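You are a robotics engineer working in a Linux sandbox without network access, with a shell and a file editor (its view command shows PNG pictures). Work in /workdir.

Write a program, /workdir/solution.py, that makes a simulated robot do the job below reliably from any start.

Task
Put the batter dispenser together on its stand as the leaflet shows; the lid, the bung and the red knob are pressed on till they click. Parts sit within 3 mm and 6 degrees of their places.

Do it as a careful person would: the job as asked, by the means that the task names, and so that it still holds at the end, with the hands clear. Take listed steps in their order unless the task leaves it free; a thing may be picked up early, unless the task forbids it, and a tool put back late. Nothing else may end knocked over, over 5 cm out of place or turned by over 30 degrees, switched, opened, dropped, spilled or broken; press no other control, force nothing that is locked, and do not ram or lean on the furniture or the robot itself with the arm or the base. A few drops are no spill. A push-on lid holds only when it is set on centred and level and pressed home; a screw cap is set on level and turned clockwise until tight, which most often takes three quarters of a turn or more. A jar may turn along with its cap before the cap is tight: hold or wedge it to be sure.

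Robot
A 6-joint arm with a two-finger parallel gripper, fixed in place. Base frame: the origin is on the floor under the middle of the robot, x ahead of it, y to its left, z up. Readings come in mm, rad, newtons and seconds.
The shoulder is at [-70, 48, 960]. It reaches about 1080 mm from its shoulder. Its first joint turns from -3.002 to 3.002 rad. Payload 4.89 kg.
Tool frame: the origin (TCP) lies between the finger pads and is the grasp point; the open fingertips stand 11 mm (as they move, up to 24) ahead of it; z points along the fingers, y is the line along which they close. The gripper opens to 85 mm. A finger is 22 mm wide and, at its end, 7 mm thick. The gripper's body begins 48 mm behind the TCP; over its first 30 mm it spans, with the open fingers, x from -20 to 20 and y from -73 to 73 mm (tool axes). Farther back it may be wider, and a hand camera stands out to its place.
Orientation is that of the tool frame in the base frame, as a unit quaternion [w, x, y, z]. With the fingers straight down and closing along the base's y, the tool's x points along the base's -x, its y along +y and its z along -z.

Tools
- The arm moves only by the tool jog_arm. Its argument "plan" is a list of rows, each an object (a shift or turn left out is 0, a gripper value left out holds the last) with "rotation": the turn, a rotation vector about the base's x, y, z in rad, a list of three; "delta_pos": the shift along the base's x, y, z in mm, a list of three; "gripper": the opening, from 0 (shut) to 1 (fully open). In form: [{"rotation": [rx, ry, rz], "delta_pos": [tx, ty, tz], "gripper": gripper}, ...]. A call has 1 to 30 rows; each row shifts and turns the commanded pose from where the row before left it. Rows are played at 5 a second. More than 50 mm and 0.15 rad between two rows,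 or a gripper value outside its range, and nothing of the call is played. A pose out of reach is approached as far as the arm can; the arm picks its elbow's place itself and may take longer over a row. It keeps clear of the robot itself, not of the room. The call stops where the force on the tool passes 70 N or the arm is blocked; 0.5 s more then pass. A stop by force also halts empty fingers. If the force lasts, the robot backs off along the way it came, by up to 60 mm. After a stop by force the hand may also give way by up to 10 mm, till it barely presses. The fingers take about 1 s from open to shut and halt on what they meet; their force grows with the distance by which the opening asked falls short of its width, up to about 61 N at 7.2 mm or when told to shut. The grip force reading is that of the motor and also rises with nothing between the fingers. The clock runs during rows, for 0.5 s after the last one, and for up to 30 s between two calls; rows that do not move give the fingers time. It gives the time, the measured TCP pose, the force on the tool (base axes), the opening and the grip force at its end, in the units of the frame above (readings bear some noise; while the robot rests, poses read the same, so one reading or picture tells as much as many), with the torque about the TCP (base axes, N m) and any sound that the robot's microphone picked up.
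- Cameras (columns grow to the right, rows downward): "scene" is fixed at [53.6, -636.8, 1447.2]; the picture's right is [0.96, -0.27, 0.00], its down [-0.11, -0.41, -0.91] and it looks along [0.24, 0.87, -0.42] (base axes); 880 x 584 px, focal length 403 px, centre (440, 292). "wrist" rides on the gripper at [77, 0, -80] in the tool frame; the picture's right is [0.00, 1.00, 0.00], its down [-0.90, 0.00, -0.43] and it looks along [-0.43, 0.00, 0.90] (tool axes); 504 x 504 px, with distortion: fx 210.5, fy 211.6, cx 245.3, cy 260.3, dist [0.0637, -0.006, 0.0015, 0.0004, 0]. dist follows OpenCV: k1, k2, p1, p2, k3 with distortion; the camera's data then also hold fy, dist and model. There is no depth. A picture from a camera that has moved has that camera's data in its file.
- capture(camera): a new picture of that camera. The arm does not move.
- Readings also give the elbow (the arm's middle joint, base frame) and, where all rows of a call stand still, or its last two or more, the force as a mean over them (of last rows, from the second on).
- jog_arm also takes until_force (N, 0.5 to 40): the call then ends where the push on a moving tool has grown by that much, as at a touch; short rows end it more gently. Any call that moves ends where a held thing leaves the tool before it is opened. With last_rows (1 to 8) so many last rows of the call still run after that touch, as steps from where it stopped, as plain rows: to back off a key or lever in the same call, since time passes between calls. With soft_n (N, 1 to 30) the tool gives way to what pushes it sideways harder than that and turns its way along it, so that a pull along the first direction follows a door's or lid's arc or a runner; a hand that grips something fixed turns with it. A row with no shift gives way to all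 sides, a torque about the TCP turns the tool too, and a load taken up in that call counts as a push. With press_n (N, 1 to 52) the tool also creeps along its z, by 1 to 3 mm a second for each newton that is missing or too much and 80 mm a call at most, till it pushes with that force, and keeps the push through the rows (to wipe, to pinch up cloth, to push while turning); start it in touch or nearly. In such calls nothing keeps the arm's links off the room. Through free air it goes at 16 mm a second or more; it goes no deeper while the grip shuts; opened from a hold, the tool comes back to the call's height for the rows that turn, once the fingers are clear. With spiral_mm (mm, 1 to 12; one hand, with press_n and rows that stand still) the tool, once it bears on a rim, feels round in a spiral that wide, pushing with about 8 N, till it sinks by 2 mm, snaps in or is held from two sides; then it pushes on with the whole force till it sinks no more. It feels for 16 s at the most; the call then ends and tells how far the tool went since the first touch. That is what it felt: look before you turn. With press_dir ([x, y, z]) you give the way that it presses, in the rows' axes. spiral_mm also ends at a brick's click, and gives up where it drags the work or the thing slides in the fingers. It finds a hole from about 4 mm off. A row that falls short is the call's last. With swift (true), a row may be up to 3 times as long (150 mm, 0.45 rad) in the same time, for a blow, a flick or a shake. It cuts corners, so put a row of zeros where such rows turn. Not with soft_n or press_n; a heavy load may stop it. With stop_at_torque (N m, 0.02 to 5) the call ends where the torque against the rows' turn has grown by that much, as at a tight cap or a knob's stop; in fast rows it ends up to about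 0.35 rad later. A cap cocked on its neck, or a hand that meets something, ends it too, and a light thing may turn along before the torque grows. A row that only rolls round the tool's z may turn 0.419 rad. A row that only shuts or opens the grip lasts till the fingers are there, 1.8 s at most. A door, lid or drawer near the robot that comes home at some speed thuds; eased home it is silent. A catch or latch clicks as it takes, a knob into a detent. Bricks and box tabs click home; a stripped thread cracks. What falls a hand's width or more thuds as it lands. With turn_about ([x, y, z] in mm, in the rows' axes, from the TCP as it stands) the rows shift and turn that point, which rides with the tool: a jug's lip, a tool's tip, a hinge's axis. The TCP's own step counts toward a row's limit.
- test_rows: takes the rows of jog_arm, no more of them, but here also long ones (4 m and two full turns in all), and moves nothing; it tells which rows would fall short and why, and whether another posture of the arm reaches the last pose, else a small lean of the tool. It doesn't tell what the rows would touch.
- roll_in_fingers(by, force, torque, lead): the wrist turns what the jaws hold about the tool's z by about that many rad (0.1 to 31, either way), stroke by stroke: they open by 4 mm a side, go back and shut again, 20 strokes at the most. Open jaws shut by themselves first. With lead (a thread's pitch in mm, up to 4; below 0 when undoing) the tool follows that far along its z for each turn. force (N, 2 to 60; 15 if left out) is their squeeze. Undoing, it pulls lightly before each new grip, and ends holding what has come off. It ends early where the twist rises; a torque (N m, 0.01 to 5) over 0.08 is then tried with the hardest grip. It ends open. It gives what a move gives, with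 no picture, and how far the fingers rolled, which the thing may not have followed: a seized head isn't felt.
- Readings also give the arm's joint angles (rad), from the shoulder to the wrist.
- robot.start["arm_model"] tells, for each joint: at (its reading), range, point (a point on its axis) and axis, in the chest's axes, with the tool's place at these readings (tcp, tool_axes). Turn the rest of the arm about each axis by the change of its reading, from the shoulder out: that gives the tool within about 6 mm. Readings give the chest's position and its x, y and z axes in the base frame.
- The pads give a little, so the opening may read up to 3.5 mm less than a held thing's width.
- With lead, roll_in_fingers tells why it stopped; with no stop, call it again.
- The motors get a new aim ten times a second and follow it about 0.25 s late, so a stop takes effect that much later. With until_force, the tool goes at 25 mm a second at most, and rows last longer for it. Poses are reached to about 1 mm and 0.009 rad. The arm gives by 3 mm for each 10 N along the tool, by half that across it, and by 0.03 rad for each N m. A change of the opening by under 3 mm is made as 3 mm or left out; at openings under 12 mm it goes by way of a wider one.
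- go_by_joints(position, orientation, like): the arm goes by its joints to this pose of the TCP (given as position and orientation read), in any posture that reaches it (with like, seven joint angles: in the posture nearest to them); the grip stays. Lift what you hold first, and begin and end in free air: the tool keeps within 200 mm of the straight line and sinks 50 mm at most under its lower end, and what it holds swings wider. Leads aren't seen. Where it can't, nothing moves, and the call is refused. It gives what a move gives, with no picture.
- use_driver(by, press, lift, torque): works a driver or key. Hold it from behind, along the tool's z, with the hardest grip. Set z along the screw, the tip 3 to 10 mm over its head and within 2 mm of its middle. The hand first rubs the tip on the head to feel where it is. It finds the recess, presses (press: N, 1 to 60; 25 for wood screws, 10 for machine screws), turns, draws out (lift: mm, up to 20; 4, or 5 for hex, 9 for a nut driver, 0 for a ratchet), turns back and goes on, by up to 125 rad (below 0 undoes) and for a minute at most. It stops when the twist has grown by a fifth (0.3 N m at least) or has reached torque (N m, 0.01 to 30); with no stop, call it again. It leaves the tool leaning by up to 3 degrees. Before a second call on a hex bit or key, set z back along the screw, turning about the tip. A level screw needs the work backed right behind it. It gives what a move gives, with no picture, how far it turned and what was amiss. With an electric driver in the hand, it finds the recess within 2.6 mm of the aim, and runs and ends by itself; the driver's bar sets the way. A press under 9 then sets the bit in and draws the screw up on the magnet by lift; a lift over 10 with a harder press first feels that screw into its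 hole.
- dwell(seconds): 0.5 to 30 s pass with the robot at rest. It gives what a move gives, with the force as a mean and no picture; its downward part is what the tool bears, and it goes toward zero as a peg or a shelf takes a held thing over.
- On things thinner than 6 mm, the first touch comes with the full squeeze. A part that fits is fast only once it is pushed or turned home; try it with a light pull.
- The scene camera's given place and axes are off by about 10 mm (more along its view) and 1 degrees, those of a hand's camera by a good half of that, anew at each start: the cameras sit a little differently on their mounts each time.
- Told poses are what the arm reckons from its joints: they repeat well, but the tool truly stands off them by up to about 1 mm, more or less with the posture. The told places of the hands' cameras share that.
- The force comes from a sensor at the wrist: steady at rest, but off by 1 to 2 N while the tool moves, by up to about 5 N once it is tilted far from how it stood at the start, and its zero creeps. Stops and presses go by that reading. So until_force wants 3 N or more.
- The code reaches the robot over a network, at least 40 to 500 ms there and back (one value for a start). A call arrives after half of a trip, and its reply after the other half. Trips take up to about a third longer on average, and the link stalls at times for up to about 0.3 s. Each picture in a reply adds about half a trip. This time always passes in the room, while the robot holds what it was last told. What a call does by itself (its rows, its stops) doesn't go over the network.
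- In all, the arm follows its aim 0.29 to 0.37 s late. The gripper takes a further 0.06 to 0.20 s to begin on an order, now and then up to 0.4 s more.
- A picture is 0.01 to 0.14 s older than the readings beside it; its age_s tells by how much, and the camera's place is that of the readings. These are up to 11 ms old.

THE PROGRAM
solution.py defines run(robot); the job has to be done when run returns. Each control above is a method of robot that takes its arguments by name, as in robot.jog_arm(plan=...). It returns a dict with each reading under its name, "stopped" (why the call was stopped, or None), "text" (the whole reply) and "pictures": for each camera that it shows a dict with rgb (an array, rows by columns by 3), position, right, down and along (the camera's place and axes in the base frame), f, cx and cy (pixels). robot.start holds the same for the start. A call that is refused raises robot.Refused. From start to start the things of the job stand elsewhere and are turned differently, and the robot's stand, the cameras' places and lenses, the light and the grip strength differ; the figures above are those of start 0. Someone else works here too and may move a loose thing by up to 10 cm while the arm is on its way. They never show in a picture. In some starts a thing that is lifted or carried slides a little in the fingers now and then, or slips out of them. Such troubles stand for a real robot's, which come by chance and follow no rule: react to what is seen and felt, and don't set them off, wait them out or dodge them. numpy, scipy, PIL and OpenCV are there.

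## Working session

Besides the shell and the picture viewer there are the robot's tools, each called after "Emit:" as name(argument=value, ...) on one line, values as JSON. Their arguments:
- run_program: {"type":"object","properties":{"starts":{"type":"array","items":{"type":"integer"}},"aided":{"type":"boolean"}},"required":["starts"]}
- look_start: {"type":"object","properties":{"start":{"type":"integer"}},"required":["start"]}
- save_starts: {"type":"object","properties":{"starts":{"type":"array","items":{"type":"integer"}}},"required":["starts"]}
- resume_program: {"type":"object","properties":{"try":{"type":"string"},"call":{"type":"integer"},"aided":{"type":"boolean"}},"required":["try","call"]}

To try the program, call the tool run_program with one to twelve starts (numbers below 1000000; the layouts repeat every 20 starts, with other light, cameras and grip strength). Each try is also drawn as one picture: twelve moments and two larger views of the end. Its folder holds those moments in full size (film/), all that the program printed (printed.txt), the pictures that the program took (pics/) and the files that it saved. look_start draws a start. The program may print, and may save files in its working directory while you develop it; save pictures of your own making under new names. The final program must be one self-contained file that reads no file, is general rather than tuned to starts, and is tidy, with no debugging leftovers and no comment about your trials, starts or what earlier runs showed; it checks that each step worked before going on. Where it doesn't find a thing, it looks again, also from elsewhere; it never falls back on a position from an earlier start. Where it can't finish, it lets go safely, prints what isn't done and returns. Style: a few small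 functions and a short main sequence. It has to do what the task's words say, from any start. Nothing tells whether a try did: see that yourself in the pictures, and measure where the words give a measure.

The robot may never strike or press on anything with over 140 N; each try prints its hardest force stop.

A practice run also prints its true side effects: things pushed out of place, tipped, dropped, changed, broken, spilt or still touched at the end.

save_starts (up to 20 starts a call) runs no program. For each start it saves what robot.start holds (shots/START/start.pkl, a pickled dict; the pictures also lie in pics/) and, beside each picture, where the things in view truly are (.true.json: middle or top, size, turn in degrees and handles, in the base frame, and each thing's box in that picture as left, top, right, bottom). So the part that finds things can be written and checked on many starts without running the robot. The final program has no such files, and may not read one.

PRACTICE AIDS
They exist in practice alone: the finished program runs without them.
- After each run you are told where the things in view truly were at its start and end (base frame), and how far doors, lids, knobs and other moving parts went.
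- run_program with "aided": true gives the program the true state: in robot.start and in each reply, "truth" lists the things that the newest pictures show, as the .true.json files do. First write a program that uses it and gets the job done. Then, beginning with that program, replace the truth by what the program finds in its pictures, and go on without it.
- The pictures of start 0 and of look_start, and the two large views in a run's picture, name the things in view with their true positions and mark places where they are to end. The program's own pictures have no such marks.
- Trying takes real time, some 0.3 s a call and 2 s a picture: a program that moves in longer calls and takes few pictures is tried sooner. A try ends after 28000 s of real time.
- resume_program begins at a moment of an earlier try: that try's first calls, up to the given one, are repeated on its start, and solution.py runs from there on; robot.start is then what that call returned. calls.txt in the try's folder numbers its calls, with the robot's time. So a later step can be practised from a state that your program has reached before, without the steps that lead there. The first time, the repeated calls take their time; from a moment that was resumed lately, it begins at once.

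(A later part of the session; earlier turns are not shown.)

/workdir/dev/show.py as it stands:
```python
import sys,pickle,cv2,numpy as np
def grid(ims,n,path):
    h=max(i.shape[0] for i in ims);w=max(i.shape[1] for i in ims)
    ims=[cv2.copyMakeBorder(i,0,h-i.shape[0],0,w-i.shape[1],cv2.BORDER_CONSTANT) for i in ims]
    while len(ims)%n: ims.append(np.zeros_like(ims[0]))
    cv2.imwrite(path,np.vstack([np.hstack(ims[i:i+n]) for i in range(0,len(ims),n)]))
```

View /workdir/tmp/z.png

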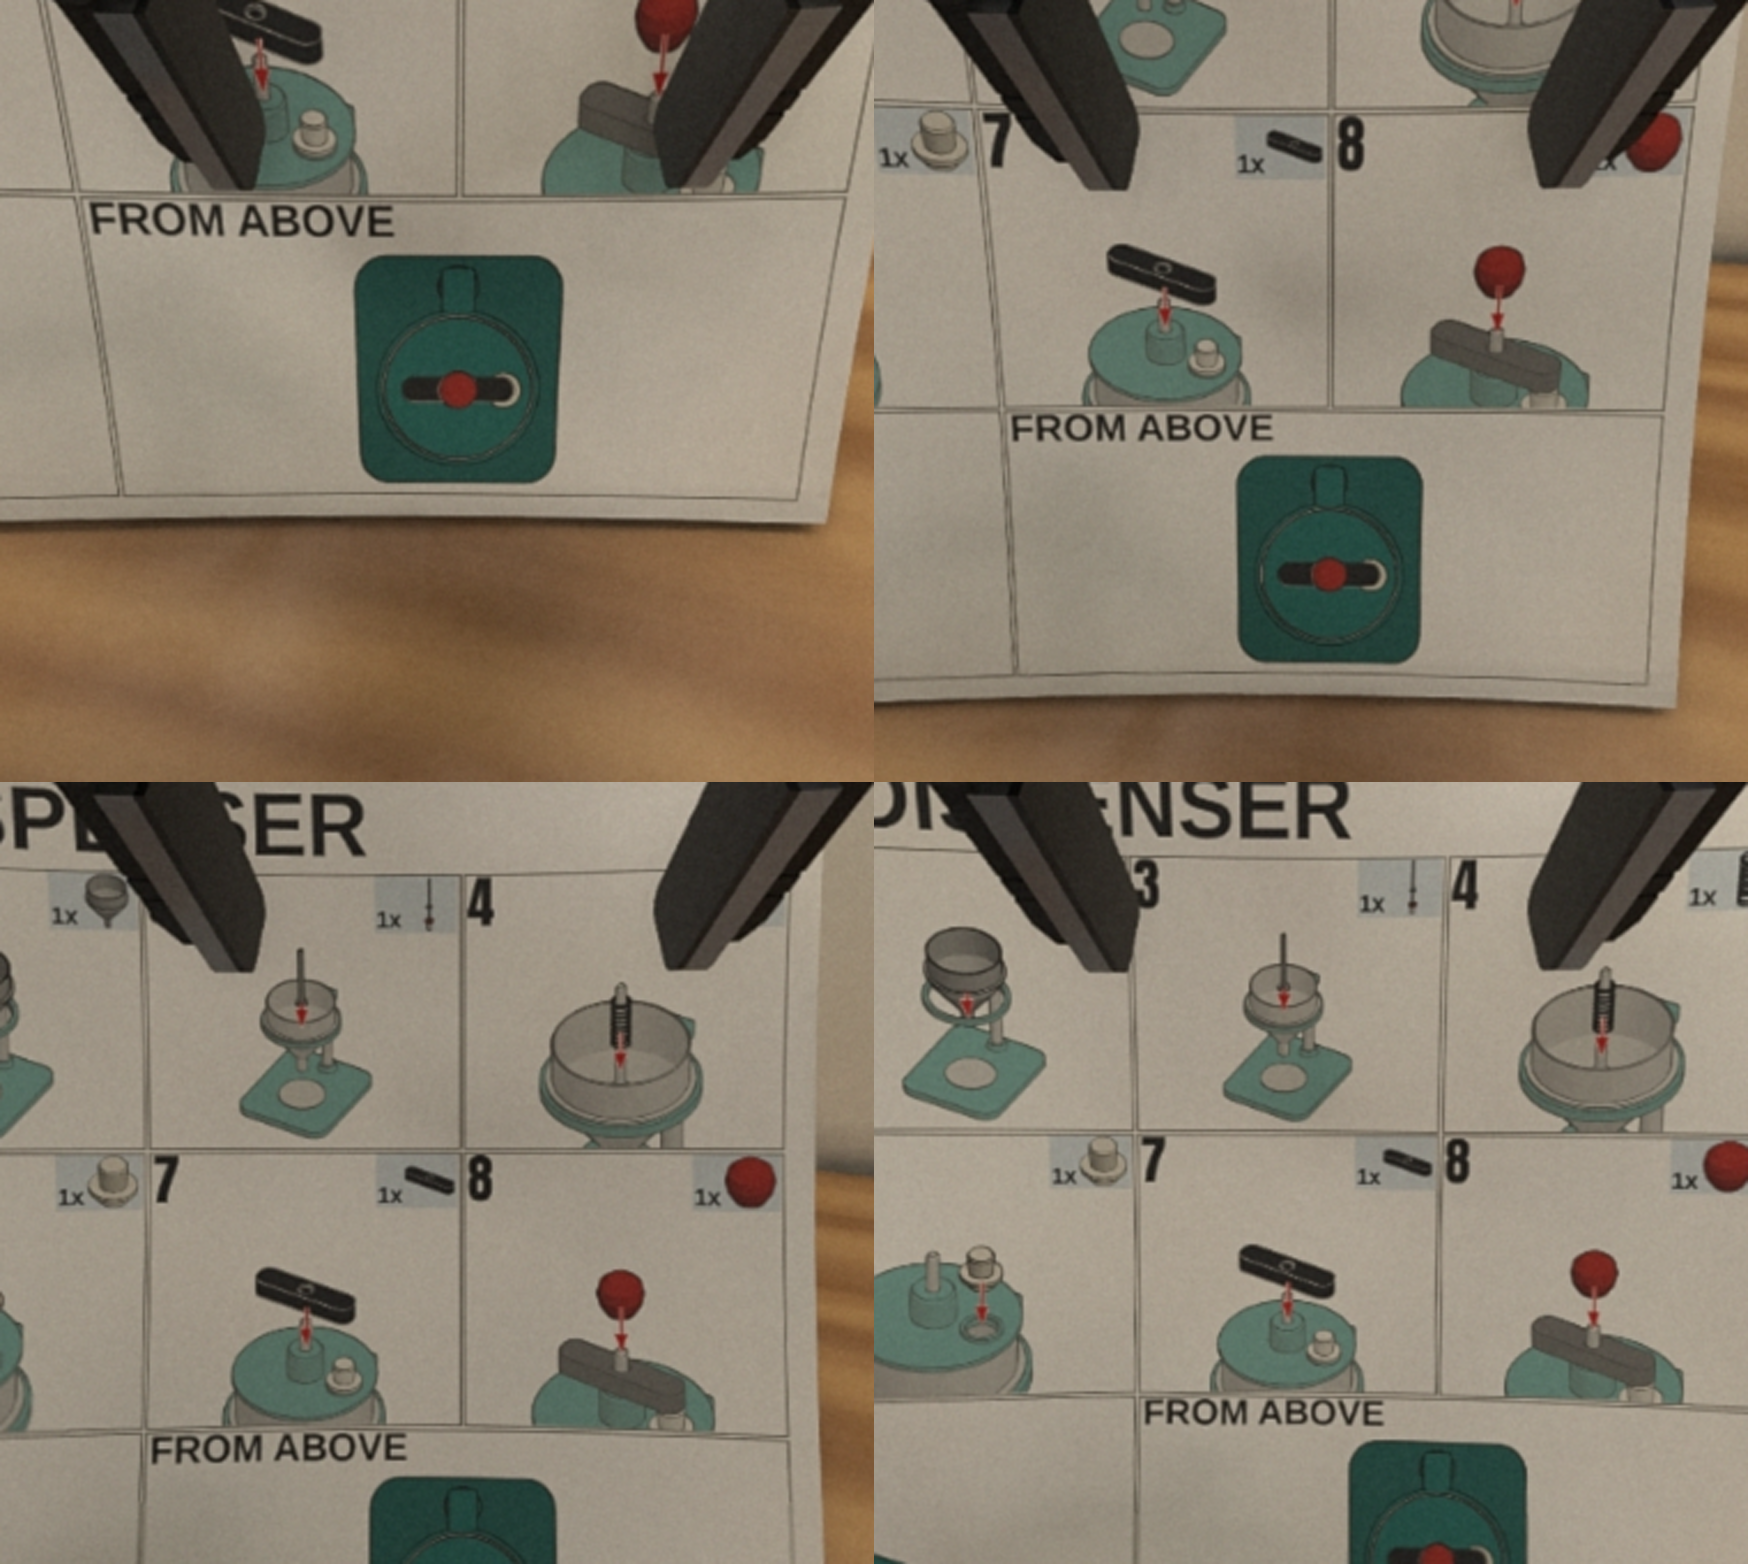

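View /workdir/tmp/y.png

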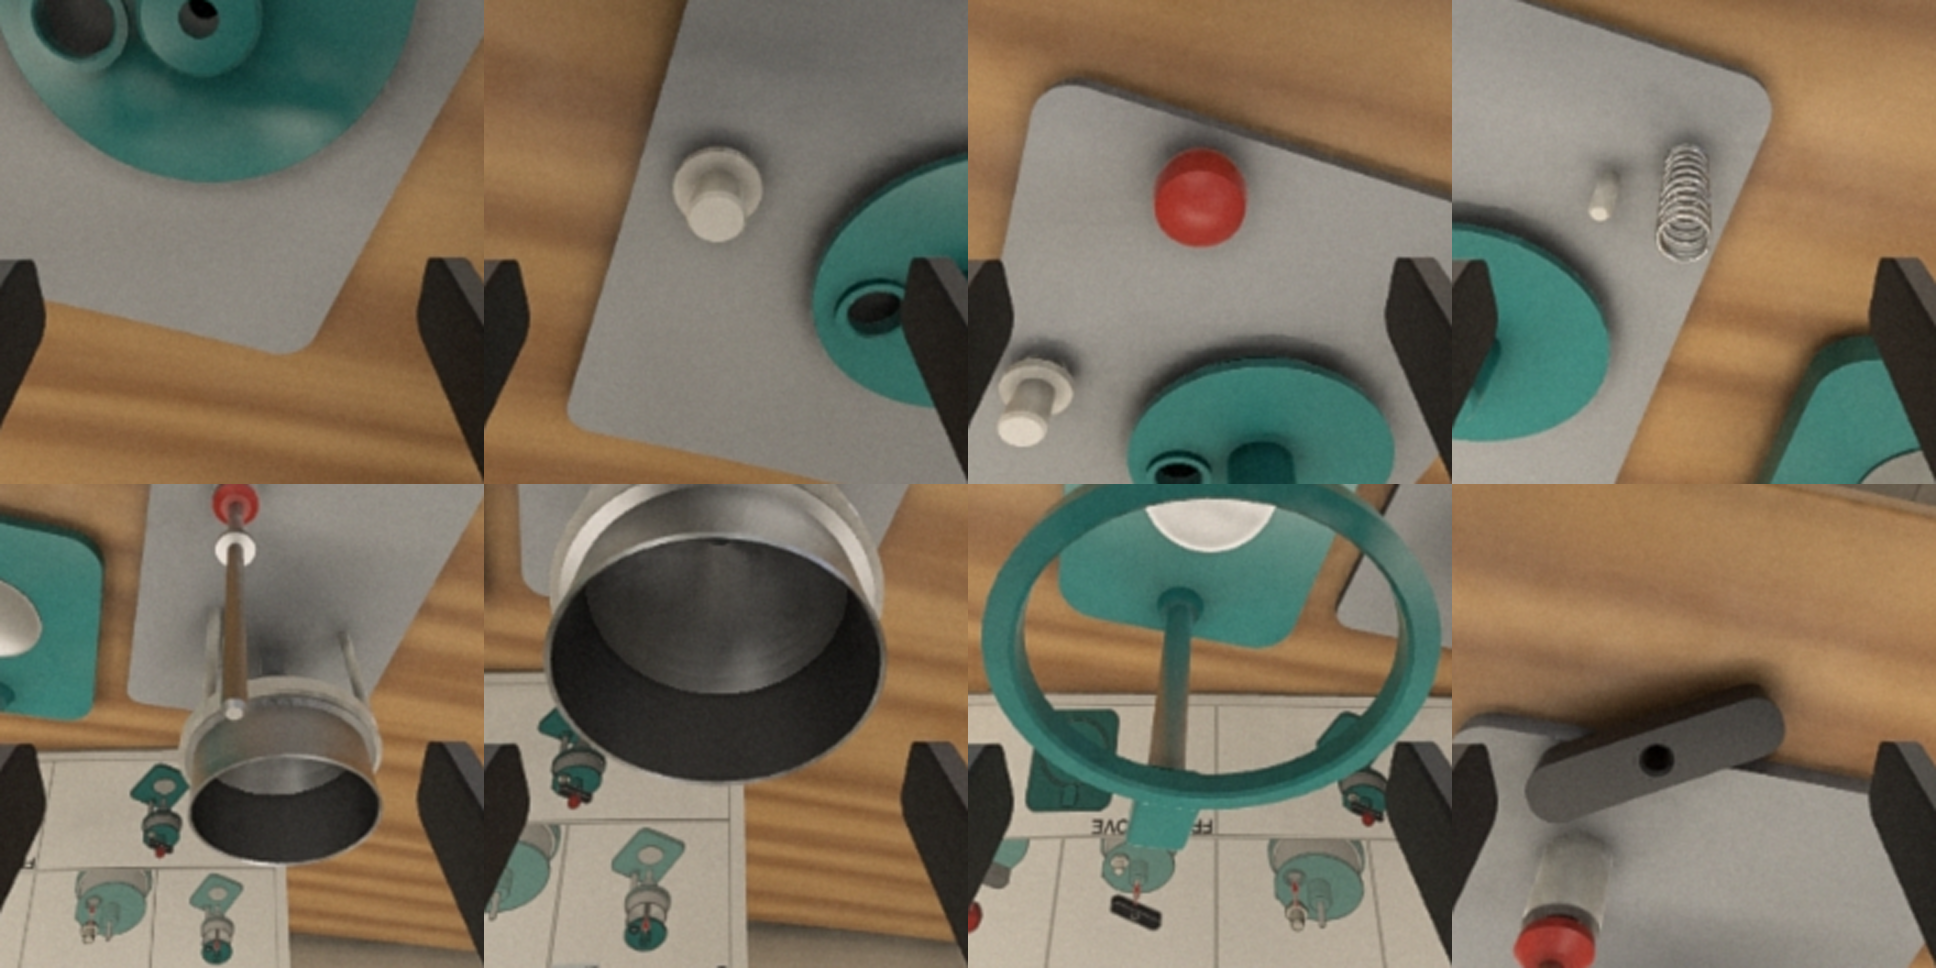

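```bash
cd /workdir; cat > dev/base1.py <<'E'
import numpy as np, cv2, pickle
from scipy.spatial.transform import Rotation as Rot
Z=np.array([0,0,1.])
CAM_P=np.array([77.,-0.5,-80]); 
CAM_R=np.array([[0,1,0],[-0.9026,0,-0.4305],[-0.4305,0,0.9026]]).T
def unit(v): v=np.asarray(v,float); return v/np.linalg.norm(v)
def pose(r):
    w,x,y,z=r['orientation']; return np.array(r['position'],float), Rot.from_quat([x,y,z,w]).as_matrix()
def frame(z,xhint):
    z=unit(z); x=unit(np.asarray(xhint,float)-z*np.dot(z,xhint)); return np.c_[x,np.cross(z,x),z]
def hd(deg): a=np.radians(deg); return np.array([np.cos(a),np.sin(a),0])
def ik(p,R):
    W=p-242*R[:,2]-[60,0,960]
    q1=np.arctan2(W[1],W[0])-np.arcsin(134/np.hypot(W[0],W[1]))
    e=np.array([np.cos(q1),np.sin(q1),0]); n=np.cross(Z,e); m=unit(np.cross(R[:,2],n))
    P=W-100*m; a,h=P@e,P[2]; c=(a*a+h*h-425**2-392**2)/(2*425*392)
    if abs(c)>0.995: return None
    q3=np.arccos(c); q2=np.arctan2(a,h)-np.arctan2(392*np.sin(q3),425+392*c)
    return np.array([q1,q2,q3,q2+q3-np.arctan2(-m[2],m@e),np.arccos(R[:,2]@n),np.arctan2(R[:,0]@np.cross(m,R[:,2]),-R[:,0]@m)])
def wrist_R(q):
    return (Rot.from_euler('ZYXZ',[q[0],q[1]+q[2]-q[3],np.pi/2-q[4],-q[5]])).as_matrix()@np.diag([-1,1,-1.])
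class Arm:
    def __init__(s,robot):
        s.robot=robot; s.r=robot.start; s.shots=[]
    def move(s,p,R=None,g=None,step=45,quiet=True,**kw):
        p=np.asarray(p,float); p0,R0=pose(s.r); R=R0 if R is None else R
        q0,q1=ik(p0,R0),ik(p,R)
        if q1 is None or abs(q1[5])>2.95: print('UNREACHABLE',p,q1); return None
        d=p-p0
        big=np.abs(q1-q0).max()>1.0
        w=Rot.from_matrix(R@R0.T).as_rotvec()
        n=int(max(1,np.ceil(np.linalg.norm(d)/step),np.ceil(np.linalg.norm(w)/0.14)))
        if big:
            while True:
                Rs=[wrist_R(q0+(q1-q0)*t) for t in np.linspace(0,1,n+1)]
                ws=[Rot.from_matrix(b@a.T).as_rotvec() for a,b in zip(Rs,Rs[1:])]
                if max(map(np.linalg.norm,ws))<0.145: break
                n+=1
        else: ws=[w/n]*n
        rows=[{'delta_pos':list(d/n),'rotation':list(x)} for x in ws]+[{'delta_pos':[0,0,0]}]
        if g is not None: rows[0]['gripper']=g/85
        for i in range(0,len(rows),30):
            s.r=s.robot.jog_arm(plan=rows[i:i+30],**kw)
        p1,R1=pose(s.r)
        if not quiet or s.r['stopped'] or np.linalg.norm(p1-p)>2: print('move',np.round(p,1),'err',np.round(p1-p,1),np.round(Rot.from_matrix(R1@R.T).as_rotvec(),3),s.r['stopped'],'t',s.r['time'],'F',s.r['wrist_force'],'gap',s.r['finger_gap'],s.r.get('sound'))
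        return s.r
    def grip(s,g):
        s.r=s.robot.jog_arm(plan=[{'gripper':g/85}]); print('grip',g,s.r['finger_gap'],s.r['gripper_force'],s.r['wrist_force'],s.r['time'])
    def snap(s,name,cam='wrist'):
        r=s.robot.capture(camera=cam)
        s.shots.append((name,s.r,r)); return r
    def view(s,target,along,down,dist,name):
        a=unit(along); d=unit(np.asarray(down,float)-a*np.dot(a,down)); Rc=np.c_[np.cross(d,a),d,a]
        R=Rc@CAM_R.T; p=np.asarray(target)-a*dist-R@CAM_P
        if s.move(p,R): return s.snap(name)
    def save(s): pickle.dump(s.shots,open('shots.pkl','wb'))
E
cat dev/base1.py > tmp/t.py; cat >> tmp/t.py <<'E'
for s,r,_ in pickle.load(open('runs/004_start12/shots.pkl','rb')):
    p,R=pose(r);q=ik(p,R);print((q-np.delete(r['joint angles'],2)).round(3),np.abs(wrist_R(q)-R).max().round(4))
st=pickle.load(open('shots/14/start.pkl','rb'));print({k:v for k,v in st['pictures']['scene'].items() if k!='rgb'})
E
python3 tmp/t.py
```

```text
Traceback (most recent call last):
  File "/workdir/tmp/t.py", line 58, in <module>
    p,R=pose(r);q=ik(p,R);print((q-np.delete(r['joint angles'],2)).round(3),np.abs(wrist_R(q)-R).max().round(4))
                                                                                   ~~~~~~~^^^
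  File "/workdir/tmp/t.py", line 21, in wrist_R
    return (Rot.from_euler('ZYXZ',[q[0],q[1]+q[2]-q[3],np.pi/2-q[4],-q[5]])).as_matrix()@np.diag([-1,1,-1.])
            ~~~~~~~~~~~~~~^^^^^^^^^^^^^^^^^^^^^^^^^^^^^^^^^^^^^^^^^^^^^^^^^
  File "scipy/spatial/transform/_rotation.pyx", line 1413, in scipy.spatial.transform._rotation.Rotation.from_euler
ValueError: Expected axis specification to be a non-empty string of upto 3 characters, got ZYXZ
```

```bash
cd /workdir; sed -i "s/(Rot.from_euler('ZYXZ',\[q\[0\],q\[1\]+q\[2\]-q\[3\],np.pi\/2-q\[4\],-q\[5\]\]))/(Rot.from_euler('z',q[0])*Rot.from_euler('YXZ',[q[1]+q[2]-q[3],np.pi\/2-q[4],-q[5]]))/" dev/base1.py tmp/t.py; python3 tmp/t.py
```

```text
[ 0.002 -0.    -0.    -0.002  0.002 -0.   ] 0.0
[ 0.     0.001 -0.002  0.     0.     0.   ] 0.0
[ 0.001  0.001 -0.004 -0.002  0.002  0.   ] 0.0Traceback (most recent call last):
  File "/workdir/tmp/t.py", line 58, in <module>
    p,R=pose(r);q=ik(p,R);print((q-np.delete(r['joint angles'],2)).round(3),np.abs(wrist_R(q)-R).max().round(4))
                                 ~^~~~~~~~~~~~~~~~~~~~~~~~~~~~~~~
TypeError: unsupported operand type(s) for -: 'NoneType' and 'float'
```

```bash
cd /workdir; cat dev/base1.py > solution.py; cat >> solution.py <<'E'
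def run(robot):
    A=Arm(robot)
    c=robot.start['pictures']['scene']; 
    p=np.array([400,430,1040.]); los=unit(p+[30,0,50]-c['position']); z=unit(-Z-los*np.dot(-Z,los))
    for k,x in enumerate([-los,np.cross(z,los),-np.cross(z,los)]):
        A.move(p,frame(z,x))
        for g in ([85,40,0] if k==0 else [0,85]):
            A.grip(g); A.snap(f'grip{k}_{g}','scene')
    st=np.array([528,435,0.]); v=hd(45); u=hd(-45)
    A.move(st+[0,0,1080]-v*80,frame(-Z,-v))
    for g in [85,70,55,40,30,20,10,0]:
        A.move([470,250,950],frame(-Z,-v)) if g==85 else None
        A.grip(g); A.snap(f'fing{g}')
    A.move([470,250,1080],frame(-Z,-v)); A.grip(85)
    for roll,tv,tu,h,ov in [(0,0,0,1080,-80),(0,0,0,980,-40),(60,0,0,1000,-30),(120,0,0,1000,-30),(160,0.3,0,1020,-60),(-60,0,0,1000,-30),(-120,0,0,1000,-30),(0,0.5,0,980,-100),(0,-0.3,0,1020,0),(0,0,0.45,980,-40),(0,0,-0.45,1000,-40),(90,0.4,0,1000,-60),(-90,0.4,0,1000,-60)]:
        if A.move(st+Z*h+v*ov-u*tu*150,frame(-Z+v*tv+u*tu,-hd(45+roll))): A.snap(f'cal')
    A.move([500,250,1000],frame(-Z,-v))
    A.save()
E
```

```text
(no output)
```

Emit:
run_program(starts=[14], aided=true)

```text
start 14: the program ran to its end; ended at 100 s after 62 calls; force stops 0; side effects: none; picture: runs/005_start14/film.png
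truly, at the start (base frame, mm): dispenser stand middle [528.0, 435.0, 815.0], turned -51.0 degrees; batter hopper middle [392.0, 612.0, 814.0], turned -45.0 degrees; valve rod middle [343.0, 484.0, 834.0], turned -45.0 degrees; valve spring middle [678.0, 167.0, 764.0], turned -106.0 degrees; lifting bar middle [414.0, 489.0, 750.0], turned 60.0 degrees; hopper lid middle [798.0, 246.0, 759.0], turned -97.0 degrees; filler bung middle [559.0, 246.0, 755.0], turned 111.0 degrees; red rod knob middle [559.0, 288.0, 748.0], turned 155.0 degrees; grey prep board middle [706.0, 247.0, 749.0], turned -48.0 degrees
truly, at the end (base frame, mm): dispenser stand middle [528.0, 435.0, 815.0], turned -51.0 degrees; batter hopper middle [392.0, 612.0, 814.0], turned -45.0 degrees; valve rod middle [343.0, 484.0, 834.0], turned -45.0 degrees; valve spring middle [678.0, 167.0, 764.0], turned -106.0 degrees; lifting bar middle [414.0, 489.0, 750.0], turned 60.0 degrees; hopper lid middle [798.0, 246.0, 759.0], turned -97.0 degrees; filler bung middle [559.0, 246.0, 755.0], turned 111.0 degrees; red rod knob middle [559.0, 288.0, 748.0], turned 155.0 degrees; grey prep board middle [706.0, 247.0, 749.0], turned -48.0 degrees; grey prep board middle [361.0, 573.0, 789.0], turned -45.0 degrees
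grip 85 85.3 0.0 [-0.8, 0.1, -1.4] 3.4
grip 40 40.8 0.1 [-0.6, -0.2, -1.7] 5.5
grip 0 0.0 35.5 [-0.7, 0.2, -1.2] 7.7
grip 0 0.0 35.5 [-0.4, 0.3, -1.1] 12.8
grip 85 84.8 0.0 [-0.4, 0.3, -1.3] 15.7
grip 0 0.0 42.6 [-0.3, 0.6, -1.3] 24.1
grip 85 84.8 0.1 [-0.7, 0.3, -1.3] 26.8
grip 85 84.8 0.0 [-0.1, -0.1, -0.2] 35.7
grip 70 69.9 0.1 [0.0, 0.0, -0.2] 37.6
grip 55 54.9 0.1 [0.1, 0.0, -0.1] 39.5
grip 40 40.0 0.1 [0.1, 0.1, -0.2] 41.4
grip 30 29.9 0.0 [0.0, -0.1, -0.3] 43.4
grip 20 20.0 0.1 [-0.1, 0.0, -0.1] 45.1
grip 10 9.6 0.0 [-0.1, 0.1, -0.4] 46.9
grip 0 0.0 42.8 [0.1, 0.0, -0.4] 49.0
grip 85 85.3 0.1 [0.0, 0.3, -0.5] 53.5
UNREACHABLE [ 485.57359313  392.57359313 1020.        ] [ 0.47345851  0.08747713  1.9010682   2.26666723  1.48249304 -3.07802153]
```

```bash
cd /workdir; cat > tmp/d.py <<'E'
import sys;sys.path.insert(0,'dev')
from show import *
from base1 import *
sh=pickle.load(open('runs/005_start14/shots.pkl','rb'))
ims=[]
for name,r,c in sh[:7]:
    if name=='grip0_40':continue
    c=c['pictures']['scene'];p,R=pose(r)
    x=R[:,0] if not name.startswith('grip0') else R[:,1]
    # rectify on plane through tool axis
    a=np.arange(-130,130,0.45);b=np.arange(-280,50,0.45)
    P=p+a[None,:,None]*x+b[:,None,None]*R[:,2]-c['position']
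    u=(P@c['right'])/(P@c['along'])*c['f']+c['cx'];v=(P@c['down'])/(P@c['along'])*c['f']+c['cy']
    im=cv2.remap(c['rgb'][:,:,::-1].copy(),u.astype('f'),v.astype('f'),cv2.INTER_CUBIC)
    im=(255*(im/255.)**0.6).astype('uint8')
    for t in range(-120,130,20): cv2.line(im,(int((t+130)/.45),0),(int((t+130)/.45),999),(0,255,0) if t else (0,0,255),1) if t%40==0 else None
    for t in range(-280,50,40): cv2.line(im,(0,int((t+280)/.45)),(999,int((t+280)/.45)),(0,255,0) if t else (0,0,255),1)
    ims.append(im)
grid(ims,3,'tmp/z.png')
grid([cv2.resize((255*(s[2]['pictures']['wrist']['rgb'][270:504,100:400,::-1]/255.)**0.6).astype('uint8'),None,fx=2,fy=2,interpolation=cv2.INTER_CUBIC) for s in [sh[7],sh[9],sh[10],sh[11],sh[12],sh[14]]],3,'tmp/y.png')
E
python3 tmp/d.py
```

```text
(no output)
```

View /workdir/tmp/z.png

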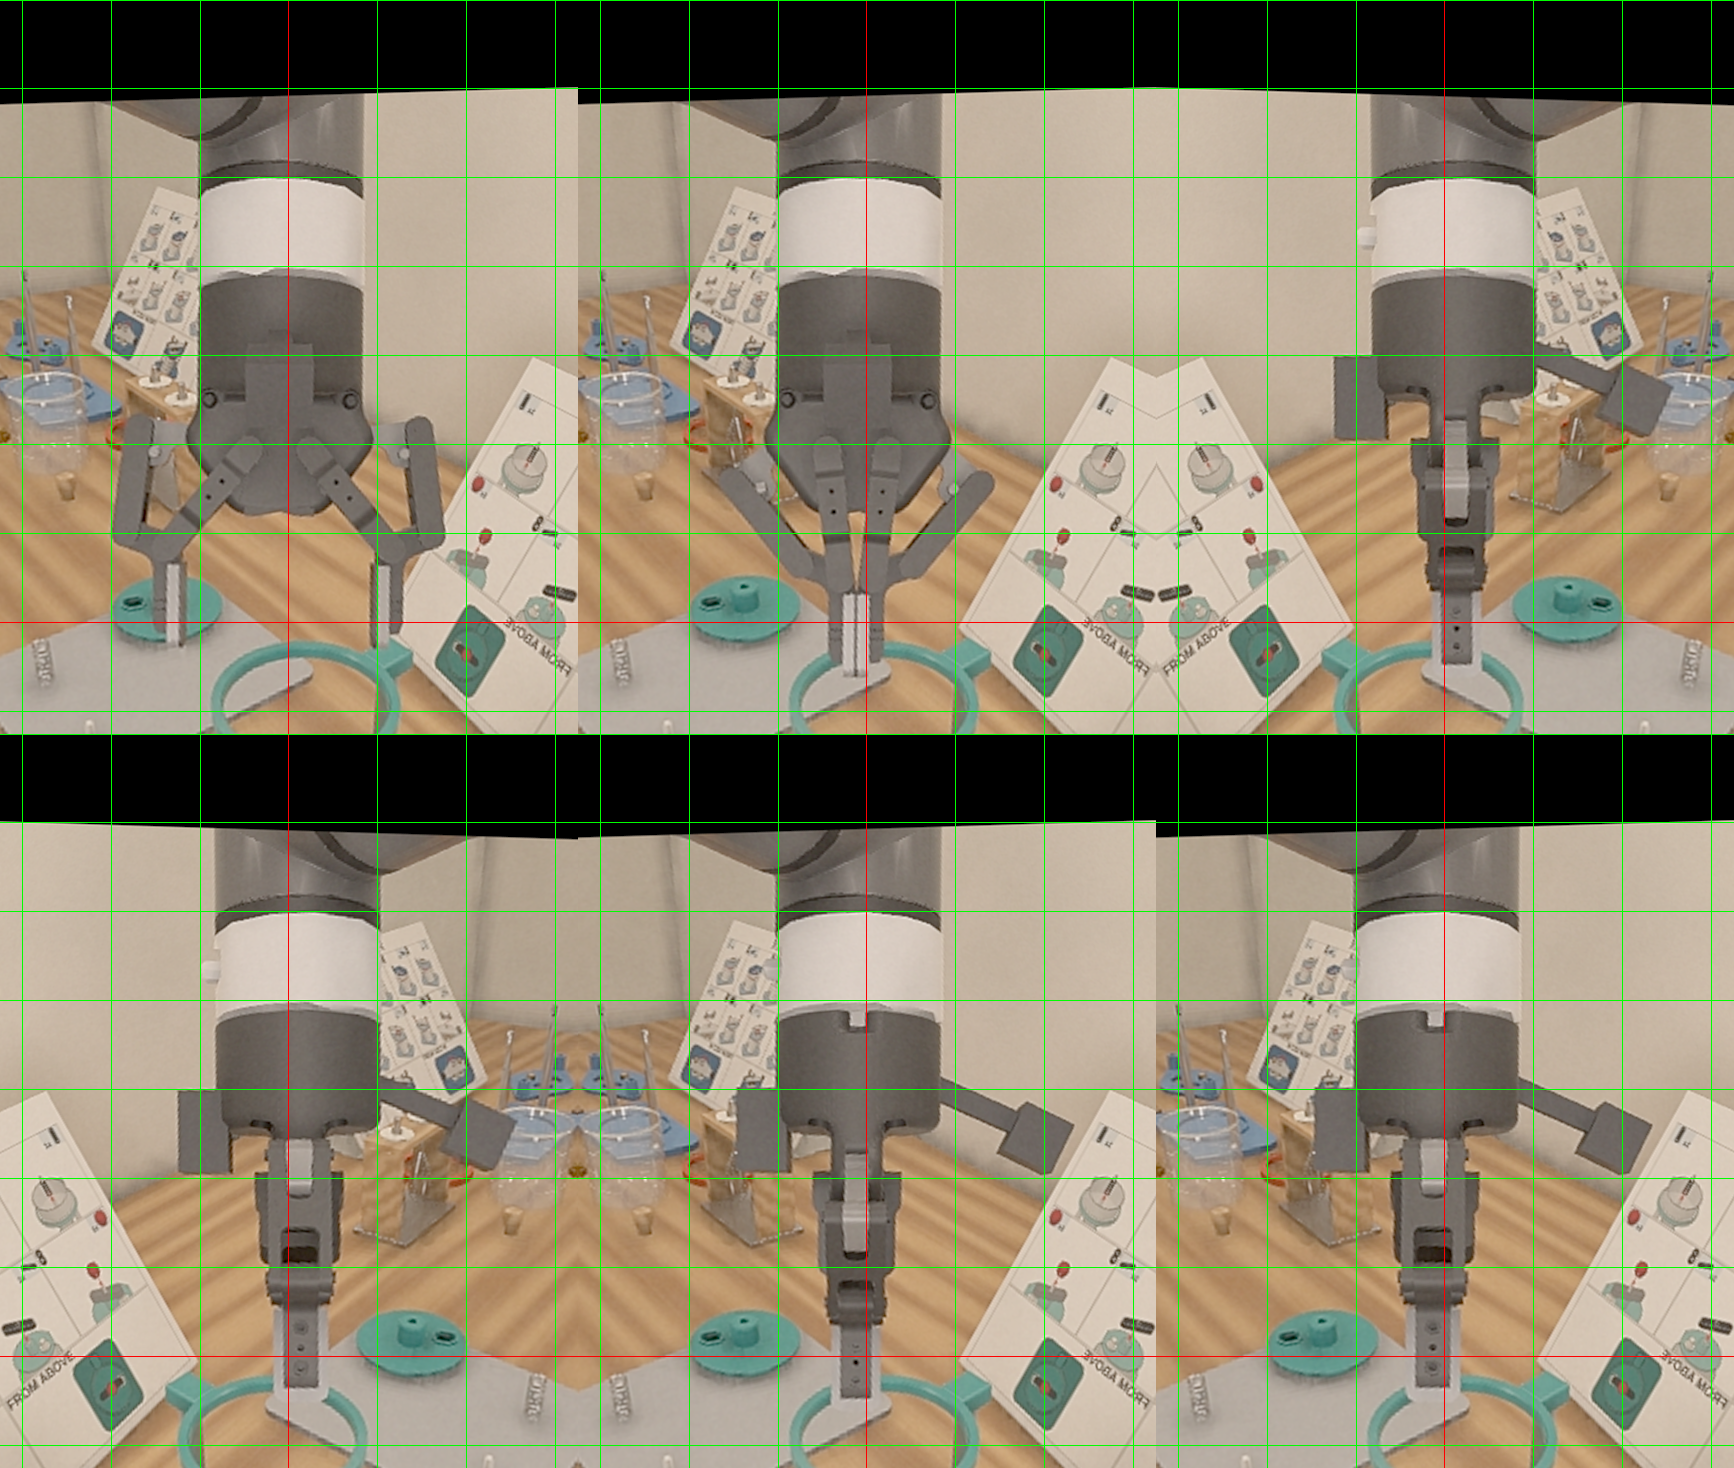

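View /workdir/tmp/y.png

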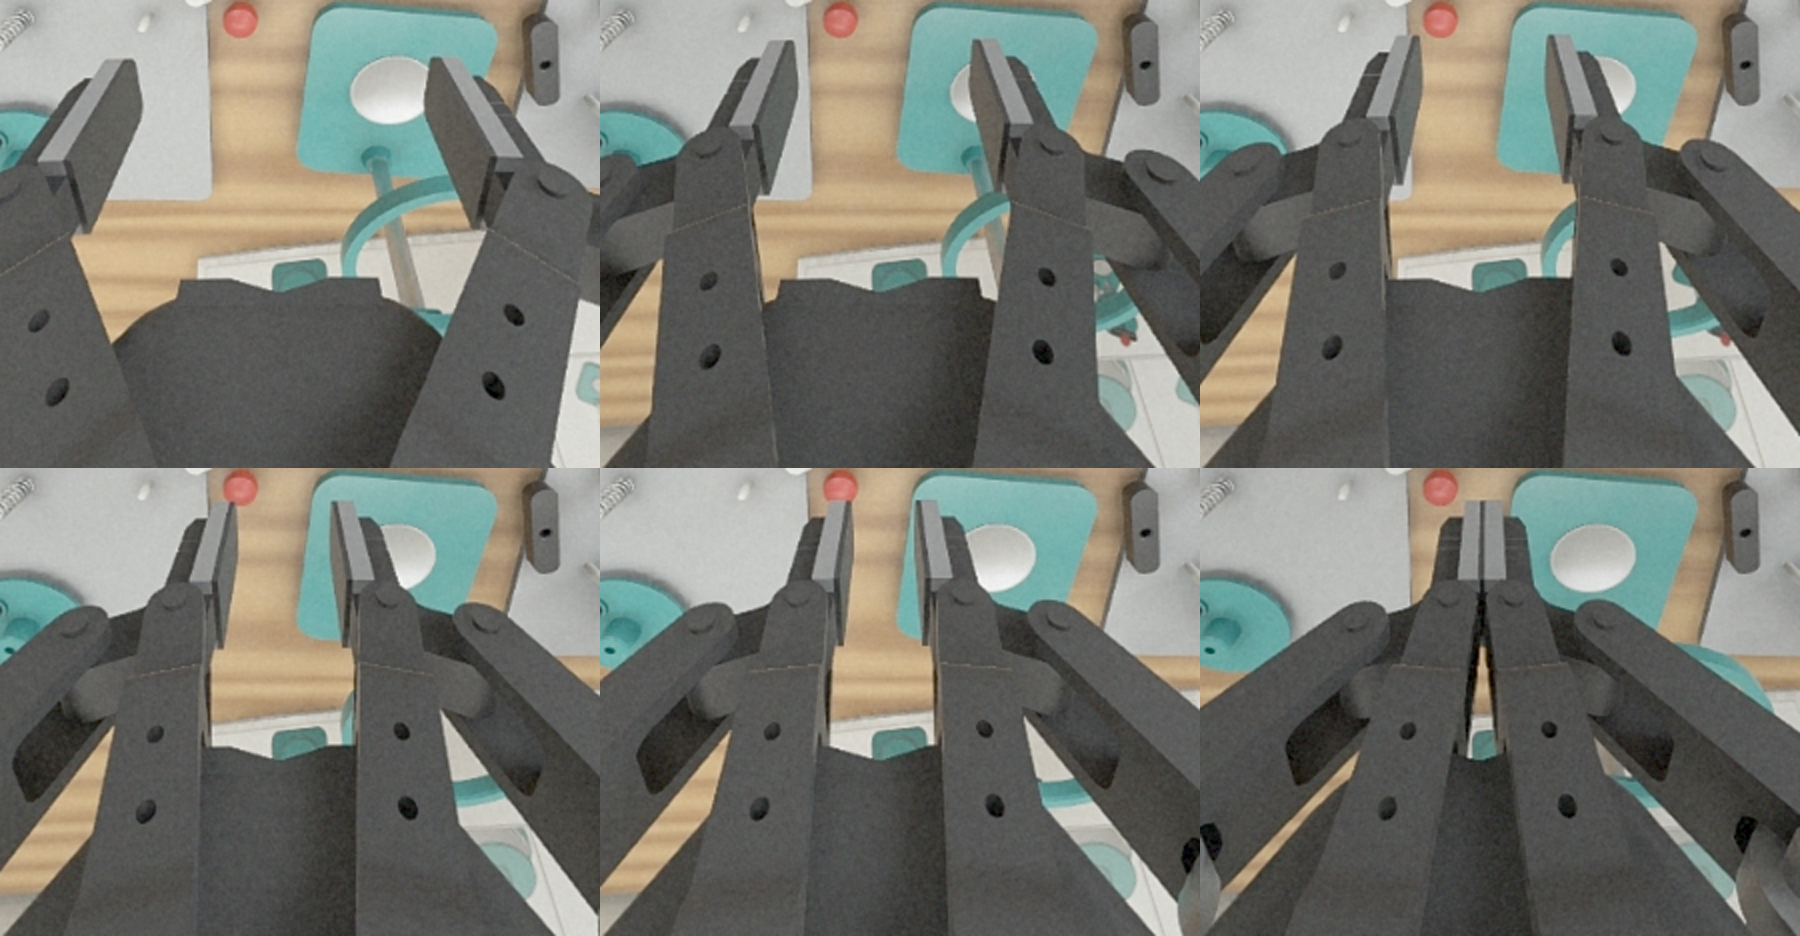

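```bash
cd /workdir; cat > dev/ba.py <<'E'
import sys;sys.path.insert(0,'/workdir/dev')
from base1 import *
from scipy.optimize import least_squares
def K_of(c): return np.array([[c['f'],0,c['cx']],[0,c['fy'],c['cy']],[0,0,1]])
def axes(c):
    u,_,vt=np.linalg.svd(np.c_[c['right'],c['down'],c['along']]); return u@vt
def matches(cams):
    sift=cv2.SIFT_create(contrastThreshold=0.012)
    F=[]
    for c in cams:
        g=cv2.resize(cv2.cvtColor(c['rgb'],cv2.COLOR_RGB2GRAY),None,fx=1,fy=1)
        sift=cv2.SIFT_create(contrastThreshold=0.012,enable_precise_upscale=True)
        k,d=sift.detectAndCompute(g,None)
        x=cv2.undistortPoints(np.array([a.pt for a in k])[:,None],K_of(c),np.array(c['dist']))[:,0]
        F.append((np.c_[x,np.ones(len(x))],d))
    M=[]
    for i in range(len(cams)):
        for j in range(i):
            for a,b in cv2.BFMatcher().knnMatch(F[i][1],F[j][1],k=2):
                if a.distance<0.75*b.distance: M.append((i,j,*F[i][0][a.queryIdx],*F[j][0][a.trainIdx]))
    return np.array(M)
def solve(cams,M,verbose=True):
    P=np.array([c['position'] for c in cams]);R=np.array([axes(c) for c in cams])
    M=M[np.linalg.norm(M[:,2:5]-M[:,5:8],axis=1)>0.02]
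    def res(x,M):
        i,j=M[:,0].astype(int),M[:,1].astype(int)
        Pc=P+R@x[:3];Rc=R@Rot.from_rotvec(x[3:6]).as_matrix()
        a=np.einsum('nij,nj->ni',Rc[i],M[:,2:5]);b=np.einsum('nij,nj->ni',Rc[j],M[:,5:8])
        t=Pc[i]-Pc[j];na=np.cross(t,a);nb=np.cross(t,b)
        return 210*(na*b).sum(1)/np.sqrt((na**2).sum(1)+(nb**2).sum(1))
    x=np.zeros(6)
    for s in [4,1,0.3]:
        m=M[np.abs(res(x,M))<s*4]
        o=least_squares(res,x,args=(m,),loss='cauchy',f_scale=s,x_scale=[1,1,1,.004,.004,.004]);x=o.x
    if verbose: print(len(M),len(m),np.median(np.abs(o.fun)).round(3),'tool dp',(CAM_R@x[:3]).round(2),'rot deg',np.degrees(x[3:]).round(3))
    return x
if __name__=='__main__':
    sh=pickle.load(open('runs/005_start14/shots.pkl','rb'))
    cams=[s[2]['pictures']['wrist'] for s in sh if s[0]=='cal']
    M=matches(cams); print(solve(cams,M))
    rng=np.random.default_rng(0)
    for k in range(8):
        s=rng.choice(len(cams),6,replace=False)
        print(sorted(s.tolist()),end=' ');solve(cams,M[np.isin(M[:,0],s)&np.isin(M[:,1],s)])
E
time python3 dev/ba.py
```

```text
4679 1582 0.232 tool dp [ 3.35  2.03 -9.44] rot deg [0.129 0.431 0.399]
[ 2.02706611e+00  1.03539490e+00 -9.96283720e+00  2.24994969e-03
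  7.52919892e-03  6.96653395e-03]
[0, 2, 3, 4, 5, 7] 1010 334 0.242 tool dp [ 2.91  2.23 -8.8 ] rot deg [0.17  0.383 0.546]
[4, 5, 6, 7, 8, 9] 918 240 0.223 tool dp [ 3.34  1.94 -8.89] rot deg [0.112 0.462 0.347]
[0, 3, 4, 6, 8, 11] 1108 418 0.208 tool dp [ 3.12  2.58 -9.33] rot deg [0.138 0.337 0.494]
[0, 3, 4, 5, 6, 9] 923 246 0.192 tool dp [  3.16   1.9  -10.68] rot deg [0.142 0.486 0.327]
[0, 2, 4, 5, 6, 7] 1083 318 0.248 tool dp [ 3.15  1.98 -9.58] rot deg [0.148 0.452 0.417]
[3, 6, 7, 8, 9, 10] 933 294 0.26 tool dp [ 4.    2.81 -8.77] rot deg [-0.002  0.339  0.268]
[3, 4, 5, 7, 9, 10] 1000 323 0.234 tool dp [ 2.36  2.56 -8.46] rot deg [0.187 0.352 0.435]
[3, 4, 6, 9, 10, 11] 1026 356 0.272 tool dp [ 2.98  1.15 -8.54] rot deg [0.093 0.463 0.59 ]
real	0m2.030s
user	0m3.076s
sys	0m0.190s
```

```bash
cd /workdir; cat dev/base1.py > solution.py; cat >> solution.py <<'E'
def run(robot):
    A=Arm(robot); v=hd(45); u=hd(-45)
    A.move([500,205,1080],frame(-Z,-v))
    def around(name,p,h,specs,safe):
        p=np.array(p,float)
        for roll,tilt,back in specs:
            x=-hd(45+roll); R=frame(-Z-x*tilt,x)
            tcp=p+Z*h+x*back
            A.move([*tcp[:2],safe],R)
            if A.move(tcp,R): A.snap(name)
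            A.move([*tcp[:2],safe],R)
    around('lid',[798,246,776],30,[(0,0,10),(0,0.6,50),(-80,0,10),(-80,0.5,50),(70,0,-40)],870)
    around('spring',[678,167,786],20,[(0,0,0),(0,0.6,20),(-80,0,0),(80,0,-50)],870)
    around('bungknob',[559,255,767],25,[(0,0,0),(0,0.6,20),(-80,0,0),(80,0.6,20),(80,0,0),(0,0,-50)],900)
    A.move([480,200,1000],frame(-Z,-v))
    around('rod',[343,484,925],25,[(0,0,0),(0,0,50),(-70,0,0),(70,0,20)],1000)
    A.move([250,390,1000],frame(-Z+v*0.6,-v));A.move([280,420,860],frame(-Z+v*0.7,-v));A.snap('rodlow');A.move([280,420,815],frame(-Z+v*0.7,-v));A.snap('rodlow')
    A.move([280,420,1000],frame(-Z,-v))
    around('hopper',[392,612,879],50,[(0,0,-20),(0,0,-70),(-80,0,10),(80,0,10)],1000)
    around('stand',[528,435,895],30,[(0,0,-20),(0,0.6,80),(-80,0,0),(80,0,0)],1000)
    A.move([500,250,1000],frame(-Z,-v))
    A.save()
E
```

```text
(no output)
```

Emit:
run_program(starts=[14], aided=true)

```text
start 14: the program ran to its end; ended at 200 s after 117 calls; force stops 0; side effects: none; picture: runs/006_start14/film.png
truly, at the start (base frame, mm): dispenser stand middle [528.0, 435.0, 815.0], turned -51.0 degrees; batter hopper middle [392.0, 612.0, 814.0], turned -45.0 degrees; valve rod middle [343.0, 484.0, 834.0], turned -45.0 degrees; valve spring middle [678.0, 167.0, 764.0], turned -106.0 degrees; lifting bar middle [414.0, 489.0, 750.0], turned 60.0 degrees; hopper lid middle [798.0, 246.0, 759.0], turned -97.0 degrees; filler bung middle [559.0, 246.0, 755.0], turned 111.0 degrees; red rod knob middle [559.0, 288.0, 748.0], turned 155.0 degrees; grey prep board middle [706.0, 247.0, 749.0], turned -48.0 degrees
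truly, at the end (base frame, mm): dispenser stand middle [528.0, 435.0, 815.0], turned -51.0 degrees; batter hopper middle [392.0, 612.0, 814.0], turned -45.0 degrees; valve rod middle [343.0, 484.0, 834.0], turned -45.0 degrees; valve spring middle [678.0, 167.0, 764.0], turned -106.0 degrees; lifting bar middle [414.0, 489.0, 750.0], turned 60.0 degrees; hopper lid middle [798.0, 246.0, 759.0], turned -97.0 degrees; filler bung middle [559.0, 246.0, 755.0], turned 111.0 degrees; red rod knob middle [559.0, 288.0, 748.0], turned 155.0 degrees; grey prep board middle [706.0, 247.0, 749.0], turned -48.0 degrees; grey prep board middle [361.0, 573.0, 789.0], turned -45.0 degrees
```

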